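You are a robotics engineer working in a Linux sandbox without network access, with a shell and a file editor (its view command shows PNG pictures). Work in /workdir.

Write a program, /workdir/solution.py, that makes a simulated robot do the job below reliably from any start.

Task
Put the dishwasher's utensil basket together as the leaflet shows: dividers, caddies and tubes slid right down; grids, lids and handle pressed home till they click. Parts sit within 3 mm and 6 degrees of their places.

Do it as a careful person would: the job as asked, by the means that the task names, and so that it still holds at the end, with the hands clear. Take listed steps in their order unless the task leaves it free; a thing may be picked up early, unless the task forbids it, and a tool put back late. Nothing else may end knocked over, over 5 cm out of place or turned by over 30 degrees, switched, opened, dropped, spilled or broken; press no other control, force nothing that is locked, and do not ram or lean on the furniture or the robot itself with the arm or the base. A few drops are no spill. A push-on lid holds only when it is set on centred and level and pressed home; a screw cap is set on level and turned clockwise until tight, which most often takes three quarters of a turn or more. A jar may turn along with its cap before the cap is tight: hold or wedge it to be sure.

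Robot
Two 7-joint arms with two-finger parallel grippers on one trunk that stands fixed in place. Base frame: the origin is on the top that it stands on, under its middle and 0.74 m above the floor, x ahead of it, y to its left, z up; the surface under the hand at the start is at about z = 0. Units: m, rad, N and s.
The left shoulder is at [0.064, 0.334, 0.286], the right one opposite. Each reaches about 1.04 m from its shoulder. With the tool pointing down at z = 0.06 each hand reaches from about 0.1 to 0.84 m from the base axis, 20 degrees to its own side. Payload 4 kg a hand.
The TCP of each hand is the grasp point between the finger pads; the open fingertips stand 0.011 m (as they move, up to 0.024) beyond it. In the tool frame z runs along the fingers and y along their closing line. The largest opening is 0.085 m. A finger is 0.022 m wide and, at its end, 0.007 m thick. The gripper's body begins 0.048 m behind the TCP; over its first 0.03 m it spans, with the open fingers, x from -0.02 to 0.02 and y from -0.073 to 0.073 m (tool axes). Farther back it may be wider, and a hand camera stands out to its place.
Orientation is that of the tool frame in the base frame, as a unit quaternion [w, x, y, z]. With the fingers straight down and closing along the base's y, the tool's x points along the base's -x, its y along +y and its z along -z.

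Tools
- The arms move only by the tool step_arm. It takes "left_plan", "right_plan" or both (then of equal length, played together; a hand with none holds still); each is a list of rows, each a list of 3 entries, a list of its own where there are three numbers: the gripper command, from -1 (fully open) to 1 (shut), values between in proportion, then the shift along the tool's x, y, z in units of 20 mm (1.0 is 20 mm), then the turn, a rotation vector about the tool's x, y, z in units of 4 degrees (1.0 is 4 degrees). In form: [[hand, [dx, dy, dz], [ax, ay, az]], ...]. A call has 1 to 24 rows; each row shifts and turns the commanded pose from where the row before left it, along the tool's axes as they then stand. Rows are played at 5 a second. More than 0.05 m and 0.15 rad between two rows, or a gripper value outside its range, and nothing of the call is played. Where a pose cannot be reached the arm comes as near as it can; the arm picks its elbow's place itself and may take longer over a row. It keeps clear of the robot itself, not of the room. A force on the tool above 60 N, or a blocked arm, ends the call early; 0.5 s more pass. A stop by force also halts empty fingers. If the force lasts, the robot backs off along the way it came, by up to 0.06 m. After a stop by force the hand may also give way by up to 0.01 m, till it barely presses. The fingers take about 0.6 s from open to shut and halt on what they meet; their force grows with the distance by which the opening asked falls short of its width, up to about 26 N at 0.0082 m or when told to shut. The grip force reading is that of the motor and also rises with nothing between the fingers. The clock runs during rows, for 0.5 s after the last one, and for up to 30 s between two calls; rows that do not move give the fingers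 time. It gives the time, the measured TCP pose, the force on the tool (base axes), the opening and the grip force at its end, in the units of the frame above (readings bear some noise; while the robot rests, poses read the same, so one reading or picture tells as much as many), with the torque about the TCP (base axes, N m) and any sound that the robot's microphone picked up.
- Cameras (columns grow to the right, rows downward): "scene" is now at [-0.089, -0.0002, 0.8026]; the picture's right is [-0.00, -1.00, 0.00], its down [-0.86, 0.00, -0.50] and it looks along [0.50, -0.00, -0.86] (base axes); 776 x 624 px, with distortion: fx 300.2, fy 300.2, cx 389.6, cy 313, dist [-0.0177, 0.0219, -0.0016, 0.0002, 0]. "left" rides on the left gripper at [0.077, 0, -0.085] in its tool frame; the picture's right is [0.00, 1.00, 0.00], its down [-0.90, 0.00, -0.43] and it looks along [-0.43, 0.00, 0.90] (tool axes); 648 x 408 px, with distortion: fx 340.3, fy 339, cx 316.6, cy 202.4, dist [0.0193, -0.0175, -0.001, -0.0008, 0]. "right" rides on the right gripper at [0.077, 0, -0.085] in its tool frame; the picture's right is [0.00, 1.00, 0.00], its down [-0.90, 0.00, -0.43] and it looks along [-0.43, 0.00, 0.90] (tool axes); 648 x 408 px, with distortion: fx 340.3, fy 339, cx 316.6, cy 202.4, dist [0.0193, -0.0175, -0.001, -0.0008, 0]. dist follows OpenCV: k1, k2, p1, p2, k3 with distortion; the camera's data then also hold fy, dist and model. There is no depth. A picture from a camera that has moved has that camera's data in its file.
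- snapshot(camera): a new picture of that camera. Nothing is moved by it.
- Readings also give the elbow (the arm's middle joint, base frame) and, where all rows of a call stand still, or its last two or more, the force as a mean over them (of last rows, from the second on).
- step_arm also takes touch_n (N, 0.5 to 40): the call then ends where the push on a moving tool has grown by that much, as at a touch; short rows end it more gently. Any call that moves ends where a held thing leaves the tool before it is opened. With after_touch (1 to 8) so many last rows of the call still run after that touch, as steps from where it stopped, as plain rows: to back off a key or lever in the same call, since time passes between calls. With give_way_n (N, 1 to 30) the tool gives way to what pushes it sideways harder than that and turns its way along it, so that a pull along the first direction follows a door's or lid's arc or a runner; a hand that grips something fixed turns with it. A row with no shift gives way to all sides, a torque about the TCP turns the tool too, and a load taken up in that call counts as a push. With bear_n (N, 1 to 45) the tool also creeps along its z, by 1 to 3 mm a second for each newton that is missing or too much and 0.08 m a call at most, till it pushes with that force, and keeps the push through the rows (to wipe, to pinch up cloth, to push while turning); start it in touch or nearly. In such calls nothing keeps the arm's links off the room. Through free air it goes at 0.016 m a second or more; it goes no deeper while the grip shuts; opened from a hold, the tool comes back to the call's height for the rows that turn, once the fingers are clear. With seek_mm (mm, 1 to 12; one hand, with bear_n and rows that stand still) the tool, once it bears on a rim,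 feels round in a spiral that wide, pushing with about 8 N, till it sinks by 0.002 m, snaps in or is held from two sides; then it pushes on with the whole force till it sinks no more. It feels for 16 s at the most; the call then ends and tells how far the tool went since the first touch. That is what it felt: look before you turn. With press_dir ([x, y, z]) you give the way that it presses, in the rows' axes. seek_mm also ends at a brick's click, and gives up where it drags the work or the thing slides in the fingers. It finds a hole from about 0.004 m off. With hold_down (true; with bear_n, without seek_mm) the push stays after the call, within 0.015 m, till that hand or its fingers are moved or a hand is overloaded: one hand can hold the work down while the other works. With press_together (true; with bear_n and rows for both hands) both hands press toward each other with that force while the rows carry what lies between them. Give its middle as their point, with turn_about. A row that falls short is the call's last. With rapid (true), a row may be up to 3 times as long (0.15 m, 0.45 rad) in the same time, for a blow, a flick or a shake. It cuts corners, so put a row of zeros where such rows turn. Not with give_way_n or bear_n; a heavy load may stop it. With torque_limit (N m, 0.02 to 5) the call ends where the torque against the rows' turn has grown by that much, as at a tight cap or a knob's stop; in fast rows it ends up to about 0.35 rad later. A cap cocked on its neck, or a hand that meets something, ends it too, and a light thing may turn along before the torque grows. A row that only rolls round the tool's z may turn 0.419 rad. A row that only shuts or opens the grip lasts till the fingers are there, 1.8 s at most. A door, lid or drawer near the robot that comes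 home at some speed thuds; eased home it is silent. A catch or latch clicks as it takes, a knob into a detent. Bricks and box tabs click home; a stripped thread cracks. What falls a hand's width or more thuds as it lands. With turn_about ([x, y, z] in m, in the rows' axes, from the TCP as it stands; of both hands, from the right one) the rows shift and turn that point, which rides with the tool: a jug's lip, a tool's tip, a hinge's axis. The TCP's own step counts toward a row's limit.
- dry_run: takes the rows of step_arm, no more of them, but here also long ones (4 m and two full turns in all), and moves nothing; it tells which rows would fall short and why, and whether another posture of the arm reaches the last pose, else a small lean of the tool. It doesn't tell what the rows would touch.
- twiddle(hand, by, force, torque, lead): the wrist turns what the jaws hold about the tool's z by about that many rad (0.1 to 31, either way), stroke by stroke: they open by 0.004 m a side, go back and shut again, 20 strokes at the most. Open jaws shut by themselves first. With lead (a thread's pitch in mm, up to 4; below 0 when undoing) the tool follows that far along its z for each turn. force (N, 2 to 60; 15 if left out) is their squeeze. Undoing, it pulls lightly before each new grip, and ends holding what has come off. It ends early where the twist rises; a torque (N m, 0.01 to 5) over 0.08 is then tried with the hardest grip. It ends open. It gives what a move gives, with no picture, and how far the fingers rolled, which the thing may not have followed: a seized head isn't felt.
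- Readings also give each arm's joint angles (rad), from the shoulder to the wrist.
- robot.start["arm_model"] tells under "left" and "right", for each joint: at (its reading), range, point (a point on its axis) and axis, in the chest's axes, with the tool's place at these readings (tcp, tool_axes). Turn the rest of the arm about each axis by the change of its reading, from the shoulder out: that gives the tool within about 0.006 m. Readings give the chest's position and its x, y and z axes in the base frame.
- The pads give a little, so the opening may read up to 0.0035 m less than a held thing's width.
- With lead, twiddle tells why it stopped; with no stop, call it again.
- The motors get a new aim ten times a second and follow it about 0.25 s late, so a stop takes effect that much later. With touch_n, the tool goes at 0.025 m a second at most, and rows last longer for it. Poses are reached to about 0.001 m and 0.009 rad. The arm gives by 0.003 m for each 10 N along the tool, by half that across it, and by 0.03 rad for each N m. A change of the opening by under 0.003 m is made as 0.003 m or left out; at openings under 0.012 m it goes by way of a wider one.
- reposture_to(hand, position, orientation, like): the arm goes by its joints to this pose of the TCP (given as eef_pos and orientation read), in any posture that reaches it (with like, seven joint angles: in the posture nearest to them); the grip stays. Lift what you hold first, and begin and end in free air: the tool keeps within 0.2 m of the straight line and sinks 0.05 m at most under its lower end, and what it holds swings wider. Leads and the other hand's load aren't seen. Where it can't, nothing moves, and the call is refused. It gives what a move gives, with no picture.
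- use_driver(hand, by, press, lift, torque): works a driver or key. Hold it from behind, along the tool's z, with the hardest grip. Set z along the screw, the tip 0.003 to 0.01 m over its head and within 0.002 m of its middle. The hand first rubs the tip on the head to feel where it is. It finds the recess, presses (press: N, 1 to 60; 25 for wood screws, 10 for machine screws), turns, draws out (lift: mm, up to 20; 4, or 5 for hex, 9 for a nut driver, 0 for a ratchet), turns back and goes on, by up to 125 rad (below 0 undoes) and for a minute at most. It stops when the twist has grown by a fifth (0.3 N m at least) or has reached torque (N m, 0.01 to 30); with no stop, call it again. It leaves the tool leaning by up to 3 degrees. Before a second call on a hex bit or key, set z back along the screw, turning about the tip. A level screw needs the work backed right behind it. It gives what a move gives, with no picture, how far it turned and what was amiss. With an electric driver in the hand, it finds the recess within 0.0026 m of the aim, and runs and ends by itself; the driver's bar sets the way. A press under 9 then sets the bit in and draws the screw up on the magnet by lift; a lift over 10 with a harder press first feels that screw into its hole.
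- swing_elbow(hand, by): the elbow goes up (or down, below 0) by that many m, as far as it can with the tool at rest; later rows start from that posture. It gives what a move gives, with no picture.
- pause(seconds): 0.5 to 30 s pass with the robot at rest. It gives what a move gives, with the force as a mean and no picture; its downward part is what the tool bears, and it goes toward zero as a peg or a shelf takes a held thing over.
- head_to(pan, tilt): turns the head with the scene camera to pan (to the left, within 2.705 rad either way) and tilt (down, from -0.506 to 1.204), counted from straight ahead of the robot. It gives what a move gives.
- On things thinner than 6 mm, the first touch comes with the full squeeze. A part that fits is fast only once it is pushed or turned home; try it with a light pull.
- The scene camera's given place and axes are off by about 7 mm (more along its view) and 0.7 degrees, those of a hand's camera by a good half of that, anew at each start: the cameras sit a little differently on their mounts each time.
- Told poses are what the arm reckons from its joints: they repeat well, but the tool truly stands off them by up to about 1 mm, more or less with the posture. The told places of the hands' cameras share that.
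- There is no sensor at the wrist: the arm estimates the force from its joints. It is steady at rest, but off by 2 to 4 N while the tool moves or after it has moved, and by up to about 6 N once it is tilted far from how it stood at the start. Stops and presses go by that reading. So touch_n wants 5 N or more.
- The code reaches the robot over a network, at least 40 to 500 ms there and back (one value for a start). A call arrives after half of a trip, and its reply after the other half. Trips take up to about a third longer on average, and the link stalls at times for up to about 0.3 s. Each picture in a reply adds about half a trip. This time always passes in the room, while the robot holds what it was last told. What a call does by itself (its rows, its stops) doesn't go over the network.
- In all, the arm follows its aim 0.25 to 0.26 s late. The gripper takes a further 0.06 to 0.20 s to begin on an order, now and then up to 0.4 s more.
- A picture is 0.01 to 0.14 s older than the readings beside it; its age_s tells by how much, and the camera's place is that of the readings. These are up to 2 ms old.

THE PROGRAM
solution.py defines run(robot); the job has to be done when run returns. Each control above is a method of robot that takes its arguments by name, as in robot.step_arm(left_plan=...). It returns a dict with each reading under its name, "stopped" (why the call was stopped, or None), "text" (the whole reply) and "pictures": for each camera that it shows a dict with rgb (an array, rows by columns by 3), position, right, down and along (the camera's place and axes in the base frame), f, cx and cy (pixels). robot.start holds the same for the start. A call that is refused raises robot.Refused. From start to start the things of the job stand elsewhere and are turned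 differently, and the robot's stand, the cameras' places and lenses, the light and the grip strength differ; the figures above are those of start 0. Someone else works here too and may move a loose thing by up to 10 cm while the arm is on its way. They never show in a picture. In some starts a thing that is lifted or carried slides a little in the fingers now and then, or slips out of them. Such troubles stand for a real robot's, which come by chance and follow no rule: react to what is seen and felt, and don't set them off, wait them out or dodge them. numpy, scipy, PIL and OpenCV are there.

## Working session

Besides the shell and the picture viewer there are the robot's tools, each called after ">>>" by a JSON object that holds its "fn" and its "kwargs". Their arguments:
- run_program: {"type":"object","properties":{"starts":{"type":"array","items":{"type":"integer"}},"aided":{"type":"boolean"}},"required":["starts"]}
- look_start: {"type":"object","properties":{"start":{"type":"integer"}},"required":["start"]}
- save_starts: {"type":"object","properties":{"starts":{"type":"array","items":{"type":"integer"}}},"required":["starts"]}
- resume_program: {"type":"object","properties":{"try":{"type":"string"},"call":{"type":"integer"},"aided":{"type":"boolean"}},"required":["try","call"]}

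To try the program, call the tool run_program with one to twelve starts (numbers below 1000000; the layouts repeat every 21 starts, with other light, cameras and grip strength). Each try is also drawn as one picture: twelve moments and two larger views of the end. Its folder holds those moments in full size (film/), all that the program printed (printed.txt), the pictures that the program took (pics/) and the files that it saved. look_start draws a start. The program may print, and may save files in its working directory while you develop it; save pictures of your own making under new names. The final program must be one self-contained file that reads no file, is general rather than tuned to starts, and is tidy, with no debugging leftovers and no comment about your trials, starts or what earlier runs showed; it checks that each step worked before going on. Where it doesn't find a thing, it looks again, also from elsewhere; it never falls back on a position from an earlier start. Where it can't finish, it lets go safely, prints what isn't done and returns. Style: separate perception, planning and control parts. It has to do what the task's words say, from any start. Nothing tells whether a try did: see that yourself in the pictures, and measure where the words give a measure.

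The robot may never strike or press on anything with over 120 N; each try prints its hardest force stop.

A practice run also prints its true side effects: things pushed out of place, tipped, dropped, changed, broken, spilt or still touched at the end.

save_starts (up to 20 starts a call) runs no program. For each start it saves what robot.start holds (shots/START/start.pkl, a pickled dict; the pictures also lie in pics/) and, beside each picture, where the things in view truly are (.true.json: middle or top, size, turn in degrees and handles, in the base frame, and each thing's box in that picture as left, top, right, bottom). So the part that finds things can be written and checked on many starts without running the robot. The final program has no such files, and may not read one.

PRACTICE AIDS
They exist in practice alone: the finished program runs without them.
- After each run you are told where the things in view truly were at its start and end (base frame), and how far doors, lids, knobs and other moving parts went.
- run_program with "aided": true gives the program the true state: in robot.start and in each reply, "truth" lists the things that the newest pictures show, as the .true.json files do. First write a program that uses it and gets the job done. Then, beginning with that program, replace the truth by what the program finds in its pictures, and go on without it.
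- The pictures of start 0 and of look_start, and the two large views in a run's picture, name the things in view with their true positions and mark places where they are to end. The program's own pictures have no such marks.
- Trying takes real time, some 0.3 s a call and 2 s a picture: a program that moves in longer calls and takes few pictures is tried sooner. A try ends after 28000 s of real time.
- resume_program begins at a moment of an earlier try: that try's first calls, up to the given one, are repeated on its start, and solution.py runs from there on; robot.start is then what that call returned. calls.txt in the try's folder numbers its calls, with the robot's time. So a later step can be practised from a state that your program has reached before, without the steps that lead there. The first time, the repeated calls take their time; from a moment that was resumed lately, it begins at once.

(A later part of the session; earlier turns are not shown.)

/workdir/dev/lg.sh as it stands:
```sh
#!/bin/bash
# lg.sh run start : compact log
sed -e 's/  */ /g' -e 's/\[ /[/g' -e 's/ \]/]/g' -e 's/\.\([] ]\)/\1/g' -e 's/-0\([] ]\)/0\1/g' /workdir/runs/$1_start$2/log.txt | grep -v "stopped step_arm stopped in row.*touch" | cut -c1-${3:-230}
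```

>>> {"fn": "run_program", "kwargs": {"starts": [113,114,115,116,117,118], "aided": true}}

```text
start 113: the program ran to its end; ended at 1858 s after 731 calls; force stops 0; side effects: none; picture: runs/041_start113/film.png
truly, at the start (base frame, m): utensil basket middle [0.451, 0.161, 0.05], turned -92.0 degrees; basket divider middle [0.384, 0.519, 0.052], turned -89.0 degrees; side caddy middle [0.236, 0.495, 0.039], turned 1.0 degrees; chopstick tube middle [0.456, -0.14, 0.044], turned -180.0 degrees; basket divider middle [0.386, 0.444, 0.052], turned -89.0 degrees; side caddy middle [0.265, 0.413, 0.039], turned -130.0 degrees; chopstick tube middle [0.456, -0.22, 0.044], turned -180.0 degrees; caddy lid middle [0.36, -0.18, 0.017], turned -90.0 degrees; fork grid middle [0.245, -0.102, 0.017], turned -90.0 degrees; spoon grid middle [0.245, -0.18, 0.017], turned -90.0 degrees; caddy lid middle [0.36, -0.258, 0.017], turned -90.0 degrees; fork grid middle [0.245, -0.258, 0.017], turned -90.0 degrees; spoon grid middle [0.37, -0.102, 0.017], turned -90.0 degrees; basket handle middle [0.388, 0.368, 0.082], turned -89.0 degrees; grid tray middle [0.34, -0.18, 0.006], turned -90.0 degrees; utensil basket leaflet middle [0.63, 0.224, 0.133], turned -89.0 degrees
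truly, at the end (base frame, m): utensil basket middle [0.191, 0.081, 0.05], turned -117.0 degrees; basket divider middle [0.218, 0.125, 0.052], turned 63.0 degrees; side caddy middle [0.134, -0.037, 0.035], turned -120.0 degrees; chopstick tube middle [0.456, -0.14, 0.044], turned -180.0 degrees; basket divider middle [0.171, 0.032, 0.052], turned 63.0 degrees; side caddy middle [0.37, 0.288, 0.035], turned -93.0 degrees; chopstick tube middle [0.456, -0.22, 0.044], turned -180.0 degrees; caddy lid middle [0.139, 0.296, 0.013], turned 124.0 degrees; fork grid middle [0.159, 0.009, 0.105], turned -117.0 degrees; spoon grid middle [0.206, 0.102, 0.105], turned 63.0 degrees; caddy lid middle [0.132, -0.04, 0.075], turned 60.0 degrees; fork grid middle [0.23, 0.149, 0.105], turned -117.0 degrees; spoon grid middle [0.183, 0.056, 0.105], turned 63.0 degrees; basket handle middle [0.388, 0.368, 0.082], turned -89.0 degrees; checked napkin middle [0.13, -0.519, 0.017], its own corners [[0.077, -0.516, 0.025], [0.139, -0.607, 0.003], [0.106, -0.561, 0.032], [0.07, -0.408, 0.003]], 19% lying open; divider tray middle [0.326, 0.443, 0.012], turned -89.0 degrees
Not done: tube, tube, handle

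start 114: the program ran to its end; ended at 1891 s after 859 calls; force stops 0; side effects: none; picture: runs/041_start114/film.png
truly, at the start (base frame, m): utensil basket middle [0.438, 0.193, 0.05], turned 87.0 degrees; basket divider middle [0.4, 0.525, 0.052], turned -90.0 degrees; side caddy middle [0.291, 0.517, 0.039], turned -23.0 degrees; chopstick tube middle [0.456, -0.14, 0.044], turned -180.0 degrees; basket divider middle [0.4, 0.45, 0.052], turned -90.0 degrees; side caddy middle [0.301, 0.417, 0.039], turned 130.0 degrees; chopstick tube middle [0.456, -0.22, 0.044], turned -180.0 degrees; caddy lid middle [0.36, -0.18, 0.017], turned -90.0 degrees; fork grid middle [0.245, -0.102, 0.017], turned -90.0 degrees; spoon grid middle [0.245, -0.18, 0.017], turned -90.0 degrees; caddy lid middle [0.36, -0.258, 0.017], turned -90.0 degrees; fork grid middle [0.245, -0.258, 0.017], turned -90.0 degrees; spoon grid middle [0.37, -0.102, 0.017], turned -90.0 degrees; basket handle middle [0.4, 0.374, 0.082], turned -90.0 degrees; utensil basket leaflet middle [0.625, 0.153, 0.133], turned -87.0 degrees; grid tray middle [0.34, -0.18, 0.006], turned -90.0 degrees
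truly, at the end (base frame, m): utensil basket middle [0.432, 0.159, 0.05], turned 88.0 degrees; basket divider middle [0.426, 0.106, 0.052], turned 88.0 degrees; side caddy middle [0.433, 0.289, 0.035], turned 88.0 degrees; chopstick tube middle [0.488, 0.105, 0.04], turned -2.0 degrees; basket divider middle [0.431, 0.211, 0.052], turned -92.0 degrees; side caddy middle [0.423, 0.028, 0.035], turned -92.0 degrees; chopstick tube middle [0.491, 0.208, 0.04], turned -2.0 degrees; caddy lid middle [0.423, 0.025, 0.075], turned -92.0 degrees; fork grid middle [0.425, 0.081, 0.105], turned -92.0 degrees; spoon grid middle [0.429, 0.185, 0.105], turned 88.0 degrees; caddy lid middle [0.434, 0.293, 0.075], turned 88.0 degrees; fork grid middle [0.431, 0.237, 0.105], turned 88.0 degrees; spoon grid middle [0.427, 0.133, 0.105], turned -92.0 degrees; basket handle middle [0.428, 0.159, 0.082], turned 88.0 degrees; checked napkin middle [0.13, -0.519, 0.017], its own corners [[0.077, -0.516, 0.025], [0.139, -0.607, 0.003], [0.106, -0.561, 0.032], [0.07, -0.408, 0.003]], 19% lying open; divider tray middle [0.34, 0.45, 0.012], turned -90.0 degrees
The basket is put together.

start 115: the program ran to its end; ended at 3253 s after 1169 calls; force stops 0; side effects: none; picture: runs/041_start115/film.png
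truly, at the start (base frame, m): utensil basket middle [0.457, 0.091, 0.05], turned 93.0 degrees; basket divider middle [0.392, 0.521, 0.052], turned -94.0 degrees; side caddy middle [0.259, 0.528, 0.039], turned 152.0 degrees; chopstick tube middle [0.456, -0.14, 0.044], turned -180.0 degrees; basket divider middle [0.387, 0.446, 0.052], turned -94.0 degrees; side caddy middle [0.27, 0.377, 0.039], turned -47.0 degrees; chopstick tube middle [0.456, -0.22, 0.044], turned -180.0 degrees; caddy lid middle [0.36, -0.18, 0.017], turned -90.0 degrees; fork grid middle [0.081, -0.12, 0.013], turned 11.0 degrees; spoon grid middle [0.245, -0.18, 0.017], turned -90.0 degrees; caddy lid middle [0.36, -0.258, 0.017], turned -90.0 degrees; fork grid middle [0.245, -0.258, 0.017], turned -90.0 degrees; spoon grid middle [0.37, -0.102, 0.017], turned -90.0 degrees; basket handle middle [0.382, 0.37, 0.082], turned -94.0 degrees; utensil basket leaflet middle [0.627, 0.167, 0.133], turned -90.0 degrees; grid tray middle [0.34, -0.18, 0.006], turned -90.0 degrees
truly, at the end (base frame, m): utensil basket middle [0.327, 0.161, 0.05], turned 92.0 degrees; basket divider middle [0.326, 0.109, 0.052], turned -88.0 degrees; side caddy middle [0.318, 0.291, 0.035], turned 93.0 degrees; chopstick tube middle [0.383, 0.216, 0.04], turned 3.0 degrees; basket divider middle [0.322, 0.213, 0.052], turned -88.0 degrees; side caddy middle [0.329, 0.03, 0.035], turned -87.0 degrees; chopstick tube middle [0.388, 0.111, 0.04], turned 3.0 degrees; caddy lid middle [0.279, -0.001, 0.013], turned 96.0 degrees; fork grid middle [0.327, 0.083, 0.105], turned -88.0 degrees; spoon grid middle [0.325, 0.135, 0.105], turned 92.0 degrees; caddy lid middle [0.329, 0.027, 0.075], turned -87.0 degrees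; fork grid middle [0.321, 0.239, 0.105], turned 92.0 degrees; spoon grid middle [0.323, 0.187, 0.105], turned -88.0 degrees; basket handle middle [0.324, 0.161, 0.082], turned -88.0 degrees; checked napkin middle [0.13, -0.519, 0.017], its own corners [[0.077, -0.516, 0.025], [0.139, -0.607, 0.003], [0.106, -0.561, 0.032], [0.07, -0.408, 0.003]], 19% lying open; divider tray middle [0.327, 0.451, 0.012], turned -94.0 degrees
The basket is put together.

start 116: the program ran to its end; ended at 1395 s after 672 calls; force stops 0; side effects: none; picture: runs/041_start116/film.png
truly, at the start (base frame, m): utensil basket middle [0.42, 0.09, 0.05], turned -103.0 degrees; side caddy middle [0.241, 0.457, 0.039], turned -87.0 degrees; chopstick tube middle [0.456, -0.19, 0.044], turned -180.0 degrees; basket divider middle [0.402, 0.4, 0.052], turned -91.0 degrees; side caddy middle [0.252, 0.348, 0.039], turned -1.0 degrees; chopstick tube middle [0.456, -0.27, 0.044], turned -180.0 degrees; caddy lid middle [0.36, -0.23, 0.017], turned -90.0 degrees; fork grid middle [0.27, -0.138, 0.017], turned 160.0 degrees; spoon grid middle [0.245, -0.23, 0.017], turned -90.0 degrees; caddy lid middle [0.36, -0.308, 0.017], turned -90.0 degrees; fork grid middle [0.245, -0.308, 0.017], turned -90.0 degrees; spoon grid middle [0.37, -0.152, 0.017], turned -90.0 degrees; basket handle middle [0.4, 0.323, 0.082], turned -91.0 degrees; utensil basket leaflet middle [0.631, 0.064, 0.133], turned -87.0 degrees; grid tray middle [0.34, -0.23, 0.006], turned -90.0 degrees
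truly, at the end (base frame, m): utensil basket middle [0.424, 0.087, 0.05], turned -103.0 degrees; basket divider middle [0.416, 0.035, 0.052], turned -103.0 degrees; side caddy middle [0.457, 0.214, 0.035], turned 77.0 degrees; chopstick tube middle [0.38, 0.152, 0.04], turned 167.0 degrees; basket divider middle [0.44, 0.137, 0.052], turned -103.0 degrees; side caddy middle [0.398, -0.04, 0.035], turned -103.0 degrees; chopstick tube middle [0.356, 0.05, 0.04], turned 167.0 degrees; caddy lid middle [0.36, -0.23, 0.017], turned -90.0 degrees; fork grid middle [0.41, 0.011, 0.105], turned -103.0 degrees; spoon grid middle [0.434, 0.112, 0.105], turned -103.0 degrees; caddy lid middle [0.36, -0.308, 0.017], turned -90.0 degrees; fork grid middle [0.308, -0.097, 0.02], turned 70.0 degrees; spoon grid middle [0.422, 0.061, 0.105], turned -103.0 degrees; basket handle middle [0.428, 0.087, 0.082], turned -103.0 degrees; checked napkin middle [0.13, -0.569, 0.017], its own corners [[0.077, -0.566, 0.025], [0.139, -0.657, 0.003], [0.106, -0.611, 0.032], [0.07, -0.458, 0.003]], 19% lying open; divider tray middle [0.342, 0.401, 0.012], turned -91.0 degrees
The basket is put together.

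start 117: the program ran to its end; ended at 1728 s after 834 calls; force stops 0; side effects: none; picture: runs/041_start117/film.png
truly, at the start (base frame, m): utensil basket middle [0.425, 0.169, 0.05], turned 108.0 degrees; basket divider middle [0.409, 0.514, 0.052], turned -89.0 degrees; side caddy middle [0.26, 0.492, 0.039], turned 1.0 degrees; chopstick tube middle [0.456, -0.14, 0.044], turned -180.0 degrees; basket divider middle [0.41, 0.439, 0.052], turned -89.0 degrees; side caddy middle [0.287, 0.389, 0.039], turned -77.0 degrees; chopstick tube middle [0.456, -0.22, 0.044], turned -180.0 degrees; caddy lid middle [0.36, -0.18, 0.017], turned -90.0 degrees; fork grid middle [0.245, -0.102, 0.017], turned -90.0 degrees; spoon grid middle [0.245, -0.18, 0.017], turned -90.0 degrees; caddy lid middle [0.36, -0.258, 0.017], turned -90.0 degrees; fork grid middle [0.245, -0.258, 0.017], turned -90.0 degrees; spoon grid middle [0.37, -0.102, 0.017], turned -90.0 degrees; basket handle middle [0.411, 0.363, 0.082], turned -89.0 degrees; grid tray middle [0.34, -0.18, 0.006], turned -90.0 degrees; utensil basket leaflet middle [0.631, 0.149, 0.133], turned -90.0 degrees
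truly, at the end (base frame, m): utensil basket middle [0.419, 0.149, 0.05], turned 108.0 degrees; basket divider middle [0.432, 0.098, 0.052], turned 108.0 degrees; side caddy middle [0.457, 0.024, 0.035], turned -72.0 degrees; chopstick tube middle [0.458, 0.217, 0.04], turned 19.0 degrees; basket divider middle [0.399, 0.197, 0.052], turned 108.0 degrees; side caddy middle [0.376, 0.273, 0.035], turned 108.0 degrees; chopstick tube middle [0.491, 0.118, 0.04], turned 18.0 degrees; caddy lid middle [0.459, 0.021, 0.075], turned -72.0 degrees; fork grid middle [0.44, 0.074, 0.105], turned 108.0 degrees; spoon grid middle [0.424, 0.124, 0.105], turned 108.0 degrees; caddy lid middle [0.374, 0.276, 0.075], turned -72.0 degrees; fork grid middle [0.392, 0.222, 0.105], turned 108.0 degrees; spoon grid middle [0.408, 0.173, 0.105], turned -72.0 degrees; basket handle middle [0.416, 0.148, 0.082], turned 108.0 degrees; checked napkin middle [0.13, -0.519, 0.017], its own corners [[0.077, -0.516, 0.025], [0.139, -0.607, 0.003], [0.106, -0.561, 0.032], [0.07, -0.408, 0.003]], 19% lying open; divider tray middle [0.35, 0.439, 0.012], turned -89.0 degrees
The basket is put together.

start 118: the program ran to its end; ended at 2516 s after 1123 calls; force stops 0; side effects: none; picture: runs/041_start118/film.png
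truly, at the start (base frame, m): utensil basket middle [0.431, 0.157, 0.05], turned -85.0 degrees; basket divider middle [0.413, 0.509, 0.052], turned -90.0 degrees; side caddy middle [0.182, 0.612, 0.035], turned 161.0 degrees; chopstick tube middle [0.457, -0.177, 0.044], turned 178.0 degrees; basket divider middle [0.414, 0.434, 0.052], turned -90.0 degrees; side caddy middle [0.229, 0.351, 0.039], turned 24.0 degrees; chopstick tube middle [0.454, -0.257, 0.044], turned 178.0 degrees; caddy lid middle [0.36, -0.214, 0.017], turned -92.0 degrees; fork grid middle [0.247, -0.132, 0.017], turned -92.0 degrees; spoon grid middle [0.178, -0.215, 0.017], turned 82.0 degrees; caddy lid middle [0.357, -0.292, 0.017], turned -92.0 degrees; fork grid middle [0.242, -0.288, 0.017], turned -92.0 degrees; spoon grid middle [0.372, -0.136, 0.017], turned -92.0 degrees; basket handle middle [0.414, 0.358, 0.082], turned -90.0 degrees; grid tray middle [0.34, -0.213, 0.006], turned -92.0 degrees; utensil basket leaflet middle [0.638, 0.158, 0.133], turned -88.0 degrees
truly, at the end (base frame, m): utensil basket middle [0.432, 0.146, 0.05], turned -84.0 degrees; basket divider middle [0.43, 0.198, 0.052], turned -84.0 degrees; side caddy middle [0.421, 0.277, 0.035], turned 96.0 degrees; chopstick tube middle [0.38, 0.088, 0.04], turned -174.0 degrees; basket divider middle [0.441, 0.094, 0.052], turned 96.0 degrees; side caddy middle [0.449, 0.015, 0.035], turned -84.0 degrees; chopstick tube middle [0.369, 0.192, 0.04], turned -174.0 degrees; caddy lid middle [0.45, 0.012, 0.075], turned 96.0 degrees; fork grid middle [0.444, 0.068, 0.105], turned -84.0 degrees; spoon grid middle [0.433, 0.172, 0.105], turned -84.0 degrees; caddy lid middle [0.421, 0.28, 0.075], turned 96.0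 degrees; fork grid middle [0.427, 0.224, 0.105], turned 96.0 degrees; spoon grid middle [0.438, 0.12, 0.105], turned -84.0 degrees; basket handle middle [0.435, 0.146, 0.082], turned 96.0 degrees; checked napkin middle [0.13, -0.519, 0.017], its own corners [[0.077, -0.516, 0.025], [0.139, -0.607, 0.003], [0.106, -0.561, 0.032], [0.07, -0.408, 0.003]], 19% lying open; divider tray middle [0.354, 0.433, 0.012], turned -90.0 degrees
The basket is put together.
```

```bash
cd /workdir/dev; for s in 113 115 116; do echo "=== $s"; grep -E "TROUBLE|GIVEN|tip out|drag|Traceback|room|blocked|INJECT [a-z]+ ?[a-z]* \[|slide" ../runs/041_start$s/log.txt | uniq | cut -c1-150 | head -70; done
```

```text
=== 113
 544.0 c228 p50 INJECT fork grid [ 0.246 -0.101  0.038]
 548.6 c229 p50 TROUBLE the fork grid slipped out of the fingers
 891.6 c395 p82 INJECT caddy [0.486 0.077 0.175]
 896.7 c396 p82 TROUBLE the caddy slipped out of the fingers
1029.6 c434 p94 slide basket left [-90. -10.   0.   0.   0.   0.]
1238.2 c522 p112 INJECT caddy lid [0.306 0.069 0.153]
1242.7 c523 p112 TROUBLE the caddy lid slipped out of the fingers
1409.8 c598 p126 INJECT caddy lid [0.325 0.094 0.153]
1414.3 c599 p126 TROUBLE the caddy lid slipped out of the fingers
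1449.3 c612 p130 slide basket left [-115.    0.    0.    0.    0.   -8.]
1522.4 c639 p136 slide basket left [-115.    0.    0.    0.    0.   -8.]
1701.2 c692 p150 slide basket left [ 60. -70.   0.   0.  -0.  -8.]
1807.7 c726 p156 TROUBLE the left arm finds no way to its goal
1807.7 c726 p156 GIVEN UP a caddy lid could not be put in
=== 115
 161.4 c56 p17 slide basket left [-20.  20.   0.   0.   0.   0.]
 504.3 c178 p42 INJECT spoon grid [0.454 0.037 0.153]
 509.8 c179 p42 TROUBLE the spoon grid slipped out of the fingers
1015.8 c395 p87 INJECT caddy [0.279 0.498 0.1  ]
1021.1 c396 p87 TROUBLE the caddy slipped out of the fingers
1203.1 c465 p101 INJECT caddy [0.359 0.236 0.287]
1208.2 c466 p101 TROUBLE the caddy slipped out of the fingers
1431.0 c554 p118 INJECT caddy lid [ 0.371 -0.08   0.154]
1436.2 c555 p118 TROUBLE the caddy lid slipped out of the fingers
1807.1 c674 p149 TROUBLE the caddy lid isn't where it was
1849.7 c689 p153 slide basket left [-110.   50.    0.    0.    0.    0.]
2324.0 c819 p191 GIVEN UP a caddy lid is nowhere to be seen
2383.6 c835 p192 INJECT tube [0.348 0.055 0.181]
2388.6 c836 p192 TROUBLE the tube slipped out of the fingers
2564.2 c903 p206 INJECT tube [0.428 0.006 0.179]
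2569.3 c904 p206 TROUBLE the tube slipped out of the fingers
2678.4 c942 p214 TROUBLE the right arm finds no way to its goal
2851.2 c1018 p229 INJECT handle [0.366 0.205 0.192]
2856.9 c1019 p229 TROUBLE the handle slipped out of the fingers
3075.6 c1093 p244 TROUBLE the handle isn't where it was
=== 116
 586.8 c288 p65 INJECT fork grid [ 0.322 -0.082  0.153]
 591.2 c289 p65 TROUBLE the fork grid slipped out of the fingers
 617.2 c302 p69 tip out None
 617.2 c302 p69 GIVEN UP the basket can't be tipped out
 617.2 c302 p69 tip out None
 617.2 c302 p69 GIVEN UP the basket can't be tipped out
 687.5 c329 p72 INJECT caddy [0.365 0.258 0.103]
 691.7 c330 p72 TROUBLE the caddy slipped out of the fingers
 871.0 c410 p89 TROUBLE the right arm finds no way to its goal
1000.1 c479 p102 INJECT tube [ 0.471 -0.174  0.293]
1004.4 c480 p102 TROUBLE the tube slipped out of the fingers
1162.5 c559 p119 INJECT tube [ 0.361 -0.001  0.27 ]
1166.8 c560 p119 TROUBLE the tube slipped out of the fingers
```

```bash
cd /workdir/dev; ./lg.sh 041 116 240 | awk '$1>585 && $1<620'; echo; ./lg.sh 041 113 240 | awk '$1>1400'
```

```text
 586.8 c286 p65 INJECT at way
 586.8 c288 p65 INJECT fork grid [0.322 -0.082 0.153]
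 591.2 c289 p65 TROUBLE the fork grid slipped out of the fingers
 617.2 c302 p69 follow basket 0.8 [0 0.1 0.1 0 0 0.1] truth[0.8, -0.0, 9.0, 0.1] tilt 0
 617.2 c302 p69 recheck tube 0.83 [0.7 0.7 0 0.3 0.1 -0.8]
 617.2 c302 p69 recheck tube 0.8 [0.5 0.2 0.2 -0.1 0.1 -0.5]
 617.2 c302 p69 recheck caddy lid 0.8 [1 0 -0.1 0.1 -0.1 0.2]
 617.2 c302 p69 recheck caddy lid 0.75 [0.9 -0.2 -0.2 -0.2 0.2 0.3]
 617.2 c302 p69 recheck tray 0.6 [-0.1 0.3 0.3 0.3 -0.4 0.2]
 617.2 c302 p69 seated? fork grid 0.0 truth[35.4, 151.5, -0.3, -0.5] tilt 0
 617.2 c302 p69 tumbled fork grid 1.41 0.82 0.83 [0.41 0.012 0.105] 1 -6 truth[0.8, 0.4, 0.3, -0.0] tilt 0
 617.2 c302 p69 world basket(424,89,59|-103) leaflet(611,63,133|3) caddy(254,348,38|-1) caddy(243,457,39|-87) tube(459,-190,43|-179) tube(458,-270,43|178) tray(343,403,5|89) tray(342,-230,6|90) caddy lid(362,-230,16|90) caddy lid(362,-309,1
 617.2 c302 p69 tip out None
 617.2 c302 p69 GIVEN UP the basket can't be tipped out
 617.2 c302 p69 tip out None
 617.2 c302 p69 GIVEN UP the basket can't be tipped out
 617.2 c302 p69 == caddy right from [0.243 0.457 0.039] seat lean 31 cost 4.1
 617.2 c302 p69 route left 2

1400.4 c593 p126 watcher [0.48 0.16 0.29]
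1400.4 c593 p126 route right 2
1409.8 c596 p126 INJECT at way
1409.8 c598 p126 INJECT caddy lid [0.325 0.094 0.153]
1414.3 c599 p126 TROUBLE the caddy lid slipped out of the fingers
1449.3 c612 p130 follow basket 0.78 [0.1 0.2 0.2 0 0 0] truth[0.7, 1.0, 9.1, 0.4] tilt 0
1449.3 c612 p130 recheck tube 0.82 [-0.2 -0.2 0 0.2 0.1 -0.2]
1449.3 c612 p130 recheck tube 0.69 [-0.1 0.4 -0.2 0.4 0 1]
1449.3 c612 p130 recheck handle 0.81 [0.1 0.5 -0.2 0 -0.1 -0.1]
1449.3 c612 p130 recheck tray 0.59 [-0.1 -0.5 -0.3 -0.1 0.2 -0.1]
1449.3 c612 p130 recheck tray 0.64 [-0.1 -0.2 0 0.3 -0.1 -0.1]
1449.3 c612 p130 seated? caddy lid 0.03 truth[146.6, 30.5, 62.1, 57.6] tilt 0
1449.3 c612 p130 tumbled caddy lid 0.73 0.49 0.8 [0.36 0.016 0.075] 1 -6 truth[0.9, 1.4, 0.1, -0.3] tilt 0
1449.3 c612 p130 world basket(361,151,59|-93) leaflet(609,224,133|1) caddy(359,21,44|-92) tube(457,-139,43|178) tube(457,-219,43|-180) tray(341,-179,5|90) tray(327,445,5|91) handle(389,371,82|91) caddy(370,282,35|87) caddy lid(360,16,75|-89
1449.3 c612 p130 slide basket left [-115 0 0 0 0 -8]
1449.3 c612 p130 route right 2
1485.3 c621 p131 gripped 0.006 [-0.1 0.1 -0.2 0.1 0.1 0.1]
1495.5 c626 p132 slid 0.83 [0.5 0 -0.2 0 0 -0.1]
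1522.4 c639 p136 follow basket 0.75 [0.2 -0.4 0.1 0 0 0.1] truth[0.5, 1.1, 9.0, 0.3] tilt 0
1522.4 c639 p136 recheck tube 0.81 [0.4 -0.2 -0.1 -0.1 -0.1 0.9]
1522.4 c639 p136 recheck tube 0.76 [0.1 0 0.2 -0.2 0.1 -1.4]
1522.4 c639 p136 recheck caddy lid 0.13 [-58.1 33.5 0.5 -0.1 -1.4 22.3]
1522.4 c639 p136 recheck handle 0.74 [-0.2 0.6 0 0.2 -0.1 0.1]
1522.4 c639 p136 recheck tray 0.62 [0.2 0.3 0.3 0.1 -0.2 0.1]
1522.4 c639 p136 seated? caddy lid 0.02 truth[82.6, 18.2, 60.6, 66.2] tilt 0
1522.4 c639 p136 tumbled caddy lid 0.63 0.45 0.76 [0.228 0.018 0.076] 0 -6 truth[1.5, 0.9, 0.5, -0.4] tilt 0
1522.4 c639 p136 world basket(247,151,59|-101) leaflet(609,224,133|1) caddy(227,22,44|-101) tube(458,-139,43|179) tube(457,-219,43|179) tray(341,-179,5|90) tray(327,445,5|91) handle(388,371,82|91) caddy(275,280,35|79) caddy lid(228,18,76|-9
1522.4 c639 p136 slide basket left [-115 0 0 0 0 -8]
1555.3 c646 p137 gripped 0.006 [0.1 -0.1 -0.6 0 0.2 0]
1565.3 c651 p138 slid 0.81 [0.3 0.4 -0.1 0 0 0]
1593.3 c661 p141 route right 2
1605.1 c665 p142 follow basket 0.72 [0.3 -0.3 0.2 0 0 0] truth[1.3, 0.7, 9.1, 0.4] tilt 0
1605.1 c665 p142 recheck tube 0.81 [0.1 0.4 0.2 -0.1 -0.2 -0.4]
1605.1 c665 p142 recheck tube 0.73 [0.1 0.4 0 0.2 0 0]
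1605.1 c665 p142 recheck caddy lid 0.35 [-58.8 58.3 0.1 -0.3 0.2 27.6]
1605.1 c665 p142 recheck tray 0.62 [0 -0.8 0 -0.2 0.1 0]
1605.1 c665 p142 seated? caddy lid 0.03 truth[46.6, -16.6, 62.2, -50.5] tilt 0
1605.1 c665 p142 tumbled caddy lid 0.18 -0.25 0.2 [0.11 0.109 0.021] 144 -22 truth[15.6, 88.0, -54.1, 78.8] tilt 0
1605.1 c665 p142 tumbled caddy lid 0.13 0.1 0.54 [0.17 0.117 0.078] 86 -4 truth[75.6, 96.0, 3.2, -77.7] tilt 0
1605.1 c665 p142 world basket(132,152,59|-109) leaflet(609,224,133|1) caddy(95,27,44|-109) tube(458,-139,43|179) tube(458,-219,43|179) tray(341,-180,5|90) tray(327,445,5|91) handle(388,371,82|91) caddy(178,275,35|71)
1701.2 c692 p150 follow basket 0.68 [0.1 0.2 0 0 0 -0.1] truth[1.4, 0.9, 8.9, 0.3] tilt 0
1701.2 c692 p150 recheck tube 0.82 [0 0.5 0.2 0.3 0.2 0.3]
1701.2 c692 p150 recheck tube 0.86 [0.2 0.6 0.3 0 -0.2 0.5]
1701.2 c692 p150 recheck handle 0.75 [0 -0.3 -0.6 0.7 0.3 -0.1]
1701.2 c692 p150 recheck tray 0.64 [0.5 1.2 0.7 0.2 0.3 0]
1701.2 c692 p150 recheck tray 0.63 [0.2 0.5 -0.6 -0.3 0 0.1]
1701.2 c692 p150 seated? caddy lid 0.38 truth[46.6, -15.5, 61.2, -50.4] tilt 0
1701.2 c692 p150 tumbled caddy lid 0.15 0.66 0.67 [0.132 0.295 0.011] 2 -9 truth[-0.3, 0.8, -2.0, 0.3] tilt 0
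1701.2 c692 p150 world basket(132,152,59|-109) leaflet(609,224,133|1) caddy(95,27,44|-109) tube(458,-138,44|179) tube(458,-218,44|180) tray(341,-178,6|90) tray(327,446,5|91) handle(389,370,81|91) caddy(178,275,35|71)
1701.2 c692 p150 world basket(132,152,59|-109) leaflet(609,224,133|1) caddy(95,27,44|-109) tube(458,-138,44|179) tube(458,-218,44|180) tray(341,-178,6|90) tray(327,446,5|91) handle(389,370,81|91) caddy(178,275,35|71) caddy lid(132,295,14|-5
1701.2 c692 p150 slide basket left [60 -70 0 0 0 -8]
1747.6 c700 p151 gripped 0.006 [0.1 0.3 -0.2 -0.1 -0.2 0.1]
1756.7 c705 p152 slid 0.83 [-0.3 -0.3 0.1 0 0 -0.2]
1775.0 c715 p155 follow basket 0.78 [0.7 -0.3 0 0 0 0.1] truth[1.9, 0.8, 8.9, 0.2] tilt 0
1775.0 c715 p155 recheck caddy lid 0.8 [0.4 0.4 -0.4 0.5 -0.1 0]
1775.0 c715 p155 recheck handle 0.79 [1 -0.4 -0.1 -0.3 -0.6 -0.1]
1775.0 c715 p155 recheck tray 0.65 [-0.3 0.2 -1.1 0.2 0 0.1]
1775.0 c715 p155 world basket(193,82,59|-117) leaflet(609,224,133|1) caddy(138,-37,44|-117) tube(458,-138,44|179) tube(458,-218,44|180) tray(341,-178,6|90) tray(327,446,3|91) handle(389,370,81|91) caddy(255,197,35|63) caddy lid(133,295,13|-
1775.0 c715 p155 == caddy lid left from [0.133 0.295 0.013] PINCH50 lean 40 cost 7.0
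1780.0 c716 p155 route left 2
1797.5 c721 p156 see caddy lid 0.76 [-0.2 -0.3 0.1 0.2 -0.3 -0.3] truth[0.6, 0.8, 0.4, 0.1] tilt 0
1803.7 c724 p156 gripped 0.0501 [0.5 -0.6 1.1 -0.1 0.2 0]
1805.1 c725 p156 -> STOPOVER [0.36 0.06 0] 0 0.8
1807.7 c726 p156 route left None
1807.7 c726 p156 TROUBLE the left arm finds no way to its goal
1807.7 c726 p156 -> STOPOVER [0.36 0.06 0] -45 0.8
1807.7 c726 p156 route left None
1807.7 c726 p156 TROUBLE the left arm finds no way to its goal
1807.7 c726 p156 -> STOPOVER [0.36 0.06 0] 180 0.9
1807.7 c726 p156 route left None
1807.7 c726 p156 TROUBLE the left arm finds no way to its goal
1807.7 c726 p156 -> LAY None None None
1807.7 c726 p156 route left None
1807.7 c726 p156 TROUBLE the left arm finds no way to its goal
1807.7 c726 p156 -> LAY None None None
1807.7 c726 p156 route left None
1807.7 c726 p156 TROUBLE the left arm finds no way to its goal
1807.7 c726 p156 -> LAY None None None
1807.7 c726 p156 route left None
1807.7 c726 p156 TROUBLE the left arm finds no way to its goal
1807.7 c726 p156 -> LAY None None None
1807.7 c726 p156 route left None
1807.7 c726 p156 TROUBLE the left arm finds no way to its goal
1807.7 c726 p156 -> LAY None None None
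1807.7 c726 p156 route left None
1807.7 c726 p156 TROUBLE the left arm finds no way to its goal
1807.7 c726 p156 -> LAY None None None
1807.7 c726 p156 route left None
1807.7 c726 p156 TROUBLE the left arm finds no way to its goal
1807.7 c726 p156 -> LAY None None None
1807.7 c726 p156 route left None
1807.7 c726 p156 TROUBLE the left arm finds no way to its goal
1807.7 c726 p156 -> LAY None None None
1807.7 c726 p156 route left None
1807.7 c726 p156 TROUBLE the left arm finds no way to its goal
1807.7 c726 p156 -> LAY None None None
1807.7 c726 p156 route left None
1807.7 c726 p156 TROUBLE the left arm finds no way to its goal
1807.7 c726 p156 -> LAY None None None
1807.7 c726 p156 route left None
1807.7 c726 p156 TROUBLE the left arm finds no way to its goal
1807.7 c726 p156 -> LAY None None None
1807.7 c726 p156 route left None
1807.7 c726 p156 TROUBLE the left arm finds no way to its goal
1807.7 c726 p156 -> LAY None None None
1807.7 c726 p156 route left None
1807.7 c726 p156 TROUBLE the left arm finds no way to its goal
1807.7 c726 p156 -> LAY None None None
1807.7 c726 p156 route left None
1807.7 c726 p156 TROUBLE the left arm finds no way to its goal
1807.7 c726 p156 -> LAY None None None
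1807.7 c726 p156 route left None
1807.7 c726 p156 TROUBLE the left arm finds no way to its goal
1807.7 c726 p156 -> LAY None None None
1807.7 c726 p156 route left None
1807.7 c726 p156 TROUBLE the left arm finds no way to its goal
1807.7 c726 p156 -> LAY None None None
1807.7 c726 p156 route left None
1807.7 c726 p156 TROUBLE the left arm finds no way to its goal
1807.7 c726 p156 -> LAY None None None
1807.7 c726 p156 route left None
1807.7 c726 p156 TROUBLE the left arm finds no way to its goal
1807.7 c726 p156 -> LAY None None None
1807.7 c726 p156 route left None
1807.7 c726 p156 TROUBLE the left arm finds no way to its goal
1807.7 c726 p156 -> LAY None None None
1807.7 c726 p156 route left None
1807.7 c726 p156 TROUBLE the left arm finds no way to its goal
1807.7 c726 p156 -> LAY None None None
1807.7 c726 p156 route left None
1807.7 c726 p156 TROUBLE the left arm finds no way to its goal
1807.7 c726 p156 -> LAY None None None
1807.7 c726 p156 route left None
1807.7 c726 p156 TROUBLE the left arm finds no way to its goal
1807.7 c726 p156 -> LAY None None None
1807.7 c726 p156 route left None
1807.7 c726 p156 TROUBLE the left arm finds no way to its goal
1807.7 c726 p156 -> LAY None None None
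1807.7 c726 p156 route left None
1807.7 c726 p156 TROUBLE the left arm finds no way to its goal
1807.7 c726 p156 -> LAY None None None
1807.7 c726 p156 route left None
1807.7 c726 p156 TROUBLE the left arm finds no way to its goal
1807.7 c726 p156 -> LAY None None None
1807.7 c726 p156 route left None
1807.7 c726 p156 TROUBLE the left arm finds no way to its goal
1807.7 c726 p156 -> LAY None None None
1807.7 c726 p156 route left None
1807.7 c726 p156 TROUBLE the left arm finds no way to its goal
1807.7 c726 p156 -> LAY None None None
1807.7 c726 p156 route left None
1807.7 c726 p156 TROUBLE the left arm finds no way to its goal
1807.7 c726 p156 -> LAY None None None
1807.7 c726 p156 route left None
1807.7 c726 p156 TROUBLE the left arm finds no way to its goal
1807.7 c726 p156 GIVEN UP a caddy lid could not be put in
1807.7 c726 p156 route left None
1857.5 c731 p156 cpu 390
```

```bash
cd /workdir/dev; ./lg.sh 041 115 250 | awk '$1>1425 && $1<2330'
```

```text
1431.0 c552 p118 INJECT at way
1431.0 c554 p118 INJECT caddy lid [0.371 -0.08 0.154]
1436.2 c555 p118 TROUBLE the caddy lid slipped out of the fingers
1475.2 c568 p122 follow basket 0.71 [0.3 -0.1 0.1 0 0 -0.1] truth[2.0, 0.1, 9.0, -0.2] tilt 0
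1475.2 c568 p122 recheck tube 0.83 [0.4 0 -0.5 0.5 -0.1 -1.1]
1475.2 c568 p122 recheck tube 0.76 [0.2 -0.4 0 0.1 -0.1 -0.1]
1475.2 c568 p122 recheck caddy lid 0.66 [-0.3 -0.1 -0.1 -0.4 0.4 -0.1]
1475.2 c568 p122 recheck tray 0.24 [0.2 0.5 0.2 -0.2 0 -0.1]
1475.2 c568 p122 seated? caddy lid 0.18 truth[95.0, 250.6, 61.1, -23.1] tilt 149
1475.2 c568 p122 seated? caddy lid 0.0 truth[104.5, -17.2, 59.6, -22.8] tilt 149
1475.2 c568 p122 tumbled caddy lid 0.61 0.67 0.39 [0.339 -0.005 0.011] 146 -3 truth[2.7, 1.7, -1.8, -0.3] tilt 149
1475.2 c568 p122 world basket(439,110,59|92) leaflet(606,165,132|-0) tube(457,-140,43|180) tube(457,-220,43|-180) tray(329,453,3|-94) tray(341,-180,4|90) caddy lid(360,-258,17|-90) handle(383,371,81|86) caddy(432,241,34|92) caddy(440,-21,34|-88)
1573.3 c594 p130 follow basket 0.68 [-0.2 0.1 0.1 0 0 0.2] truth[1.8, 0.2, 9.0, -0.0] tilt 0
1573.3 c594 p130 recheck tube 0.7 [0.2 0 0.2 0 0.1 0.1]
1573.3 c594 p130 recheck tube 0.74 [0.4 0.5 0.4 0.3 0 -0.2]
1573.3 c594 p130 recheck caddy lid 0.68 [0.5 -0.2 0.3 0.4 -0.4 0.2]
1573.3 c594 p130 recheck handle 0.69 [0.2 0.6 -0.5 0.6 0.1 0.1]
1573.3 c594 p130 recheck tray 0.56 [0.6 -0.1 -1.1 -0.4 0.1 0]
1573.3 c594 p130 recheck tray 0.35 [-0.1 0.3 0.7 0.1 -0.1 -0.2]
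1573.3 c594 p130 seated? caddy lid 0.03 truth[96.0, 251.2, 59.5, -22.0] tilt 149
1573.3 c594 p130 seated? caddy lid 0.04 truth[103.7, -18.1, 61.4, -22.0] tilt 149
1573.3 c594 p130 tumbled caddy lid 0.17 0.59 0.44 [0.336 -0.011 0.023] 33 -3 truth[-0.4, -3.9, 9.8, 88.8] tilt 149
1573.3 c594 p130 world basket(439,110,59|92) leaflet(606,165,132|-0) tube(457,-140,44|180) tube(457,-220,43|-180) tray(330,453,2|-94) tray(341,-180,4|90) caddy lid(361,-258,17|-90) handle(384,371,80|86) caddy(431,241,34|92) caddy(440,-21,34|-88)
1573.3 c594 p130 world basket(439,110,59|92) leaflet(606,165,132|-0) tube(457,-140,44|180) tube(457,-220,43|-180) tray(330,453,2|-94) tray(341,-180,4|90) caddy lid(361,-258,17|-90) handle(384,371,80|86) caddy(431,241,34|92) caddy(440,-21,34|-88)
1675.0 c620 p138 follow basket 0.69 [-0.3 0 0.2 0 0 -0.1] truth[1.5, 0.2, 9.1, -0.1] tilt 0
1675.0 c620 p138 recheck tube 0.71 [-0.1 -0.1 0.1 0 0.1 -0.2]
1675.0 c620 p138 recheck tube 0.76 [-0.2 0.3 0 0.2 0 0.1]
1675.0 c620 p138 recheck caddy lid 0.71 [0.1 0.1 0.2 0.3 0.4 -0.1]
1675.0 c620 p138 recheck handle 0.69 [-0.1 -0.2 0.2 -0.2 -0.1 0.3]
1675.0 c620 p138 recheck tray 0.56 [-0.2 0 -0.5 0 0.1 0]
1675.0 c620 p138 recheck tray 0.38 [0.2 0.4 -0.4 0 -0.1 -0.3]
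1675.0 c620 p138 seated? caddy lid 0.03 truth[95.8, 251.1, 59.7, -21.7] tilt 149
1675.0 c620 p138 seated? caddy lid 0.03 truth[103.1, -17.9, 61.4, -21.6] tilt 149
1675.0 c620 p138 tumbled caddy lid 0.17 0.58 0.46 [0.337 -0.012 0.023] 32 -4 truth[1.0, -4.6, 9.9, -88.4] tilt 149
1675.0 c620 p138 world basket(438,110,59|92) leaflet(606,165,132|-0) tube(457,-140,44|180) tube(457,-220,43|-180) tray(329,453,2|-94) tray(341,-180,4|90) caddy lid(361,-258,17|-90) handle(383,371,81|86) caddy(431,241,34|92) caddy(439,-21,34|-88) cadd
1675.0 c620 p138 world basket(438,110,59|92) leaflet(606,165,132|-0) tube(457,-140,44|180) tube(457,-220,43|-180) tray(329,453,2|-94) tray(341,-180,4|90) caddy lid(361,-258,17|-90) handle(383,371,81|86) caddy(431,241,34|92) caddy(439,-21,34|-88) cadd
1675.0 c620 p138 == caddy lid right from [0.361 -0.258 0.017] seat lean 1 cost 0.0
1712.7 c625 p139 see caddy lid 0.69 [-0.2 0.3 0.2 -0.3 0.1 0] truth[0.9, 0.5, 0.5, -0.4] tilt 0
1719.3 c628 p139 gripped 0.006 [-0.9 0.6 -1.2 0 0.1 -0.3]
1720.9 c629 p139 -> seat [0 0 0.062] 0 0.0
1725.6 c631 p139 route left 3
1736.0 c634 p139 watcher [0.33 0 0.24]
1739.8 c638 p141 work [0.67 0.7] held [-2.3 0.9 -0.8 -0.1 0.1 0.1] host [-0.5 -0.1 0.4 0 0 0.1]
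1748.8 c643 p143 work [0.6 0.7] held [-0.4 0.9 0 -0.1 -1.4 0.1] host [0 -0.1 0.2 0.1 -0.1 -0.1]
1748.8 c643 p143 miss [-1.5 0.9 -0.8 0 -1.2 0.1]
1755.3 c648 p145 work [0.67 0.69] held [0.4 0.9 -0.2 -0.1 0.7 0.1] host [-0.1 -0.1 0 0 0 -0.1]
1755.3 c648 p145 miss [0.1 0.2 0 0 0.1 0.2]
1760.1 c649 p145 entry None [1.9 -0.3 3.1 0 -0.1 0.2]
1762.7 c650 p145 down 1.1 [1.9 1.6 2]
1772.8 c657 p145 pressed True
1780.3 c663 p147 seat 0.63 [0 -0.4 -0.6 0.1 -0.5 0.1] truth[1.4, 0.5, -0.5, -0.2] tilt 0
1780.3 c663 p147 == caddy lid left from [0.337 -0.012 0.023] seat lean 22 cost 1.0
1798.7 c670 p148 see caddy lid 0.43 [-11.1 -0.2 3.5 1.6 -0.4 -1.7] truth[-10.2, -4.9, 13.4, 89.3] tilt 149
1807.1 c674 p149 see caddy lid 0.42 [-0.4 -1.2 0.7 -2.6 1.4 -1.2] truth[1.0, -5.1, 10.7, -88.7] tilt 149
1807.1 c674 p149 TROUBLE the caddy lid isn't where it was
1807.1 c674 p149 route left 2
1849.7 c689 p153 follow basket 0.69 [0.3 -0.4 0.1 0 0 -0.1] truth[1.7, 0.2, 9.0, -0.2] tilt 0
1849.7 c689 p153 recheck tube 0.8 [0 -0.4 -0.2 -0.1 -0.3 -1]
1849.7 c689 p153 recheck tube 0.72 [-0.2 -1.1 -0.2 -0.4 0.1 0.1]
1849.7 c689 p153 recheck caddy lid 0.35 [-1.4 1.6 1.6 2 1.7 0]
1849.7 c689 p153 recheck tray 0.25 [0.2 0.3 0 -0.4 0.6 -0.9]
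1849.7 c689 p153 seated? caddy lid 0.0 truth[-4.2, 268.3, -1.8, 0.1] tilt 0
1849.7 c689 p153 tumbled caddy lid 0.76 0.43 0.76 [0.439 -0.024 0.075] 1 -6 truth[1.8, -0.3, 0.0, -0.4] tilt 0
1849.7 c689 p153 world basket(439,110,59|92) leaflet(606,165,132|-0) tube(457,-140,43|179) tube(457,-221,43|-180) tray(329,453,2|-94) tray(341,-180,4|90) handle(383,371,81|86) caddy(432,241,34|92) caddy(439,-20,44|-88) caddy lid(439,-24,75|92)
1849.7 c689 p153 slide basket left [-110 50 0 0 0 0]
1885.4 c696 p154 gripped 0.006 [-0.2 0.3 -0.4 0.1 -0.1 0]
1896.3 c701 p155 slid 0.72 [0.7 -0.1 0 0 0 0.2]
1931.8 c714 p159 follow basket 0.71 [0.8 -0.2 0.1 0 0 -0.2] truth[2.2, 0.9, 9.0, -0.2] tilt 0
1931.8 c714 p159 recheck tube 0.75 [-0.5 0 -0.6 -0.2 0.1 0.9]
1931.8 c714 p159 recheck tube 0.69 [-0.3 0 -0.1 -0.2 -0.2 0]
1931.8 c714 p159 recheck caddy lid 0.0 [0.9 0.6 -0.9 0.4 -2.1 -1.2]
1931.8 c714 p159 recheck tray 0.25 [-0.5 1.4 -0.1 -0.5 0.2 0]
1931.8 c714 p159 seated? caddy lid 0.15 truth[-10.0, 270.6, -0.7, -3.2] tilt 0
1931.8 c714 p159 tumbled caddy lid 0.59 0.29 0.6 [0.333 0.025 0.075] 1 -4 truth[1.2, 1.4, 0.3, -0.1] tilt 0
1931.8 c714 p159 tumbled caddy lid 0.21 0.45 0.31 [0.284 0 0.012] 148 -4 truth[1.2, 1.4, -1.4, -1.1] tilt 149
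1931.8 c714 p159 world basket(330,160,59|92) leaflet(606,165,132|-0) tube(456,-140,43|180) tube(457,-221,43|-180) tray(329,453,2|-94) tray(341,-180,4|90) handle(383,371,81|86) caddy(323,291,34|92) caddy(330,29,44|-88)
2041.2 c741 p167 follow basket 0.68 [-0.5 -0.2 0.2 0 0 0.1] truth[1.7, 0.7, 9.1, -0.1] tilt 0
2041.2 c741 p167 recheck tube 0.71 [0.6 0.1 0.3 0.1 0.1 0.8]
2041.2 c741 p167 recheck tube 0.76 [0.4 0.6 0.3 0.4 0.2 -0.2]
2041.2 c741 p167 recheck handle 0.68 [0.1 -0.4 0.8 -0.3 -0.1 -0.1]
2041.2 c741 p167 recheck tray 0.54 [0.3 -0.6 0 -0.1 0 0]
2041.2 c741 p167 recheck tray 0.39 [0.1 0.4 0.4 0 0.1 -0.1]
2041.2 c741 p167 seated? caddy lid 0.02 truth[-8.8, 270.5, 0.2, -6.0] tilt 0
2041.2 c741 p167 tumbled caddy lid 0.1 0.49 0.5 [0.279 -0.001 0.016] 35 -9 truth[-4.5, -0.1, 3.2, -1.1] tilt 149
2041.2 c741 p167 world basket(330,160,59|92) leaflet(606,165,132|-0) tube(457,-140,43|-180) tube(457,-220,43|-180) tray(330,452,2|-94) tray(341,-180,4|90) handle(383,371,81|86) caddy(322,291,34|92) caddy(330,29,44|-88)
2041.2 c741 p167 world basket(330,160,59|92) leaflet(606,165,132|-0) tube(457,-140,43|-180) tube(457,-220,43|-180) tray(330,452,2|-94) tray(341,-180,4|90) handle(383,371,81|86) caddy(322,291,34|92) caddy(330,29,44|-88)
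2142.4 c767 p175 follow basket 0.67 [-0.1 0 0.2 0 0 0] truth[1.6, 0.7, 9.1, -0.2] tilt 0
2142.4 c767 p175 recheck tube 0.72 [0.1 0.3 0.3 0.2 0 0.7]
2142.4 c767 p175 recheck tube 0.76 [0.2 0.3 0.1 0 0 0.1]
2142.4 c767 p175 recheck handle 0.68 [0.1 0 0.2 0 0.1 0.2]
2142.4 c767 p175 recheck tray 0.55 [-0.3 -0.1 -0.1 0 0 0]
2142.4 c767 p175 recheck tray 0.3 [0.3 0.5 0.3 -0.2 0.4 -0.2]
2142.4 c767 p175 seated? caddy lid 0.02 truth[-9.7, 270.1, -1.4, -4.2] tilt 0
2142.4 c767 p175 tumbled caddy lid 0.09 0.5 0.51 [0.285 -0.001 0.011] 147 -5 truth[2.5, 0.2, -2.1, -3.0] tilt 149
2142.4 c767 p175 world basket(330,160,59|92) leaflet(606,165,132|-0) tube(457,-140,43|-179) tube(457,-220,44|-180) tray(329,452,2|-94) tray(341,-180,4|90) handle(383,371,82|86) caddy(322,291,34|92) caddy(330,29,44|-88)
2142.4 c767 p175 world basket(330,160,59|92) leaflet(606,165,132|-0) tube(457,-140,43|-179) tube(457,-220,44|-180) tray(329,452,2|-94) tray(341,-180,4|90) handle(383,371,82|86) caddy(322,291,34|92) caddy(330,29,44|-88)
2241.8 c793 p183 follow basket 0.66 [0.2 0.2 0.1 0 0 0.1] truth[1.8, 0.9, 9.0, -0.0] tilt 0
2241.8 c793 p183 recheck tube 0.71 [-0.1 0.2 0.1 0.1 0.1 -1.1]
2241.8 c793 p183 recheck tube 0.77 [-0.1 0.1 -0.1 0 0.1 0.3]
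2241.8 c793 p183 recheck handle 0.64 [-0.2 0.7 -0.6 0.6 0.1 0.2]
2241.8 c793 p183 recheck tray 0.54 [-0.1 0.3 -0.2 0.2 0.1 0]
2241.8 c793 p183 recheck tray 0.35 [0 0.6 -0.3 -0.1 0 -0.2]
2241.8 c793 p183 seated? caddy lid 0.01 truth[-9.8, 270.1, -1.5, -5.3] tilt 0
2241.8 c793 p183 world basket(330,160,59|92) leaflet(606,165,132|-0) tube(457,-140,44|-180) tube(457,-220,43|-179) tray(329,452,2|-94) tray(341,-180,4|90) handle(383,371,81|87) caddy(322,291,34|92) caddy(330,29,44|-88)
2241.8 c793 p183 world basket(330,160,59|92) leaflet(606,165,132|-0) tube(457,-140,44|-180) tube(457,-220,43|-179) tray(329,452,2|-94) tray(341,-180,4|90) handle(383,371,81|87) caddy(322,291,34|92) caddy(330,29,44|-88)
2324.0 c819 p191 follow basket 0.64 [0 0.1 0 0 0 0.1] truth[1.8, 1.0, 8.9, 0.1] tilt 0
2324.0 c819 p191 recheck tube 0.69 [0 0.2 0 0 0.1 0.7]
2324.0 c819 p191 recheck tube 0.76 [-0.2 0.1 -0.2 -0.1 0 -0.7]
2324.0 c819 p191 recheck handle 0.63 [-0.8 0.1 -0.5 0.1 0 0.2]
2324.0 c819 p191 recheck tray 0.53 [-0.6 -0.1 -0.2 -0.1 0 0.1]
2324.0 c819 p191 recheck tray 0.32 [-0.1 0.7 -0.4 0 -0.1 -0.2]
2324.0 c819 p191 seated? caddy lid 0.01 truth[-9.9, 270.3, -1.4, -6.4] tilt 0
2324.0 c819 p191 world basket(330,160,59|92) leaflet(606,165,132|-0) tube(457,-140,44|-179) tube(457,-220,43|180) tray(329,452,1|-94) tray(341,-180,4|90) handle(383,371,81|87) caddy(322,291,34|92) caddy(331,30,44|-88)
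2324.0 c819 p191 world basket(330,160,59|92) leaflet(606,165,132|-0) tube(457,-140,44|-179) tube(457,-220,43|180) tray(329,452,1|-94) tray(341,-180,4|90) handle(383,371,81|87) caddy(322,291,34|92) caddy(331,30,44|-88)
2324.0 c819 p191 GIVEN UP a caddy lid is nowhere to be seen
2324.0 c819 p191 == tube right from [0.457 -0.14 0.044] seat lean 12 cost 1.0
```

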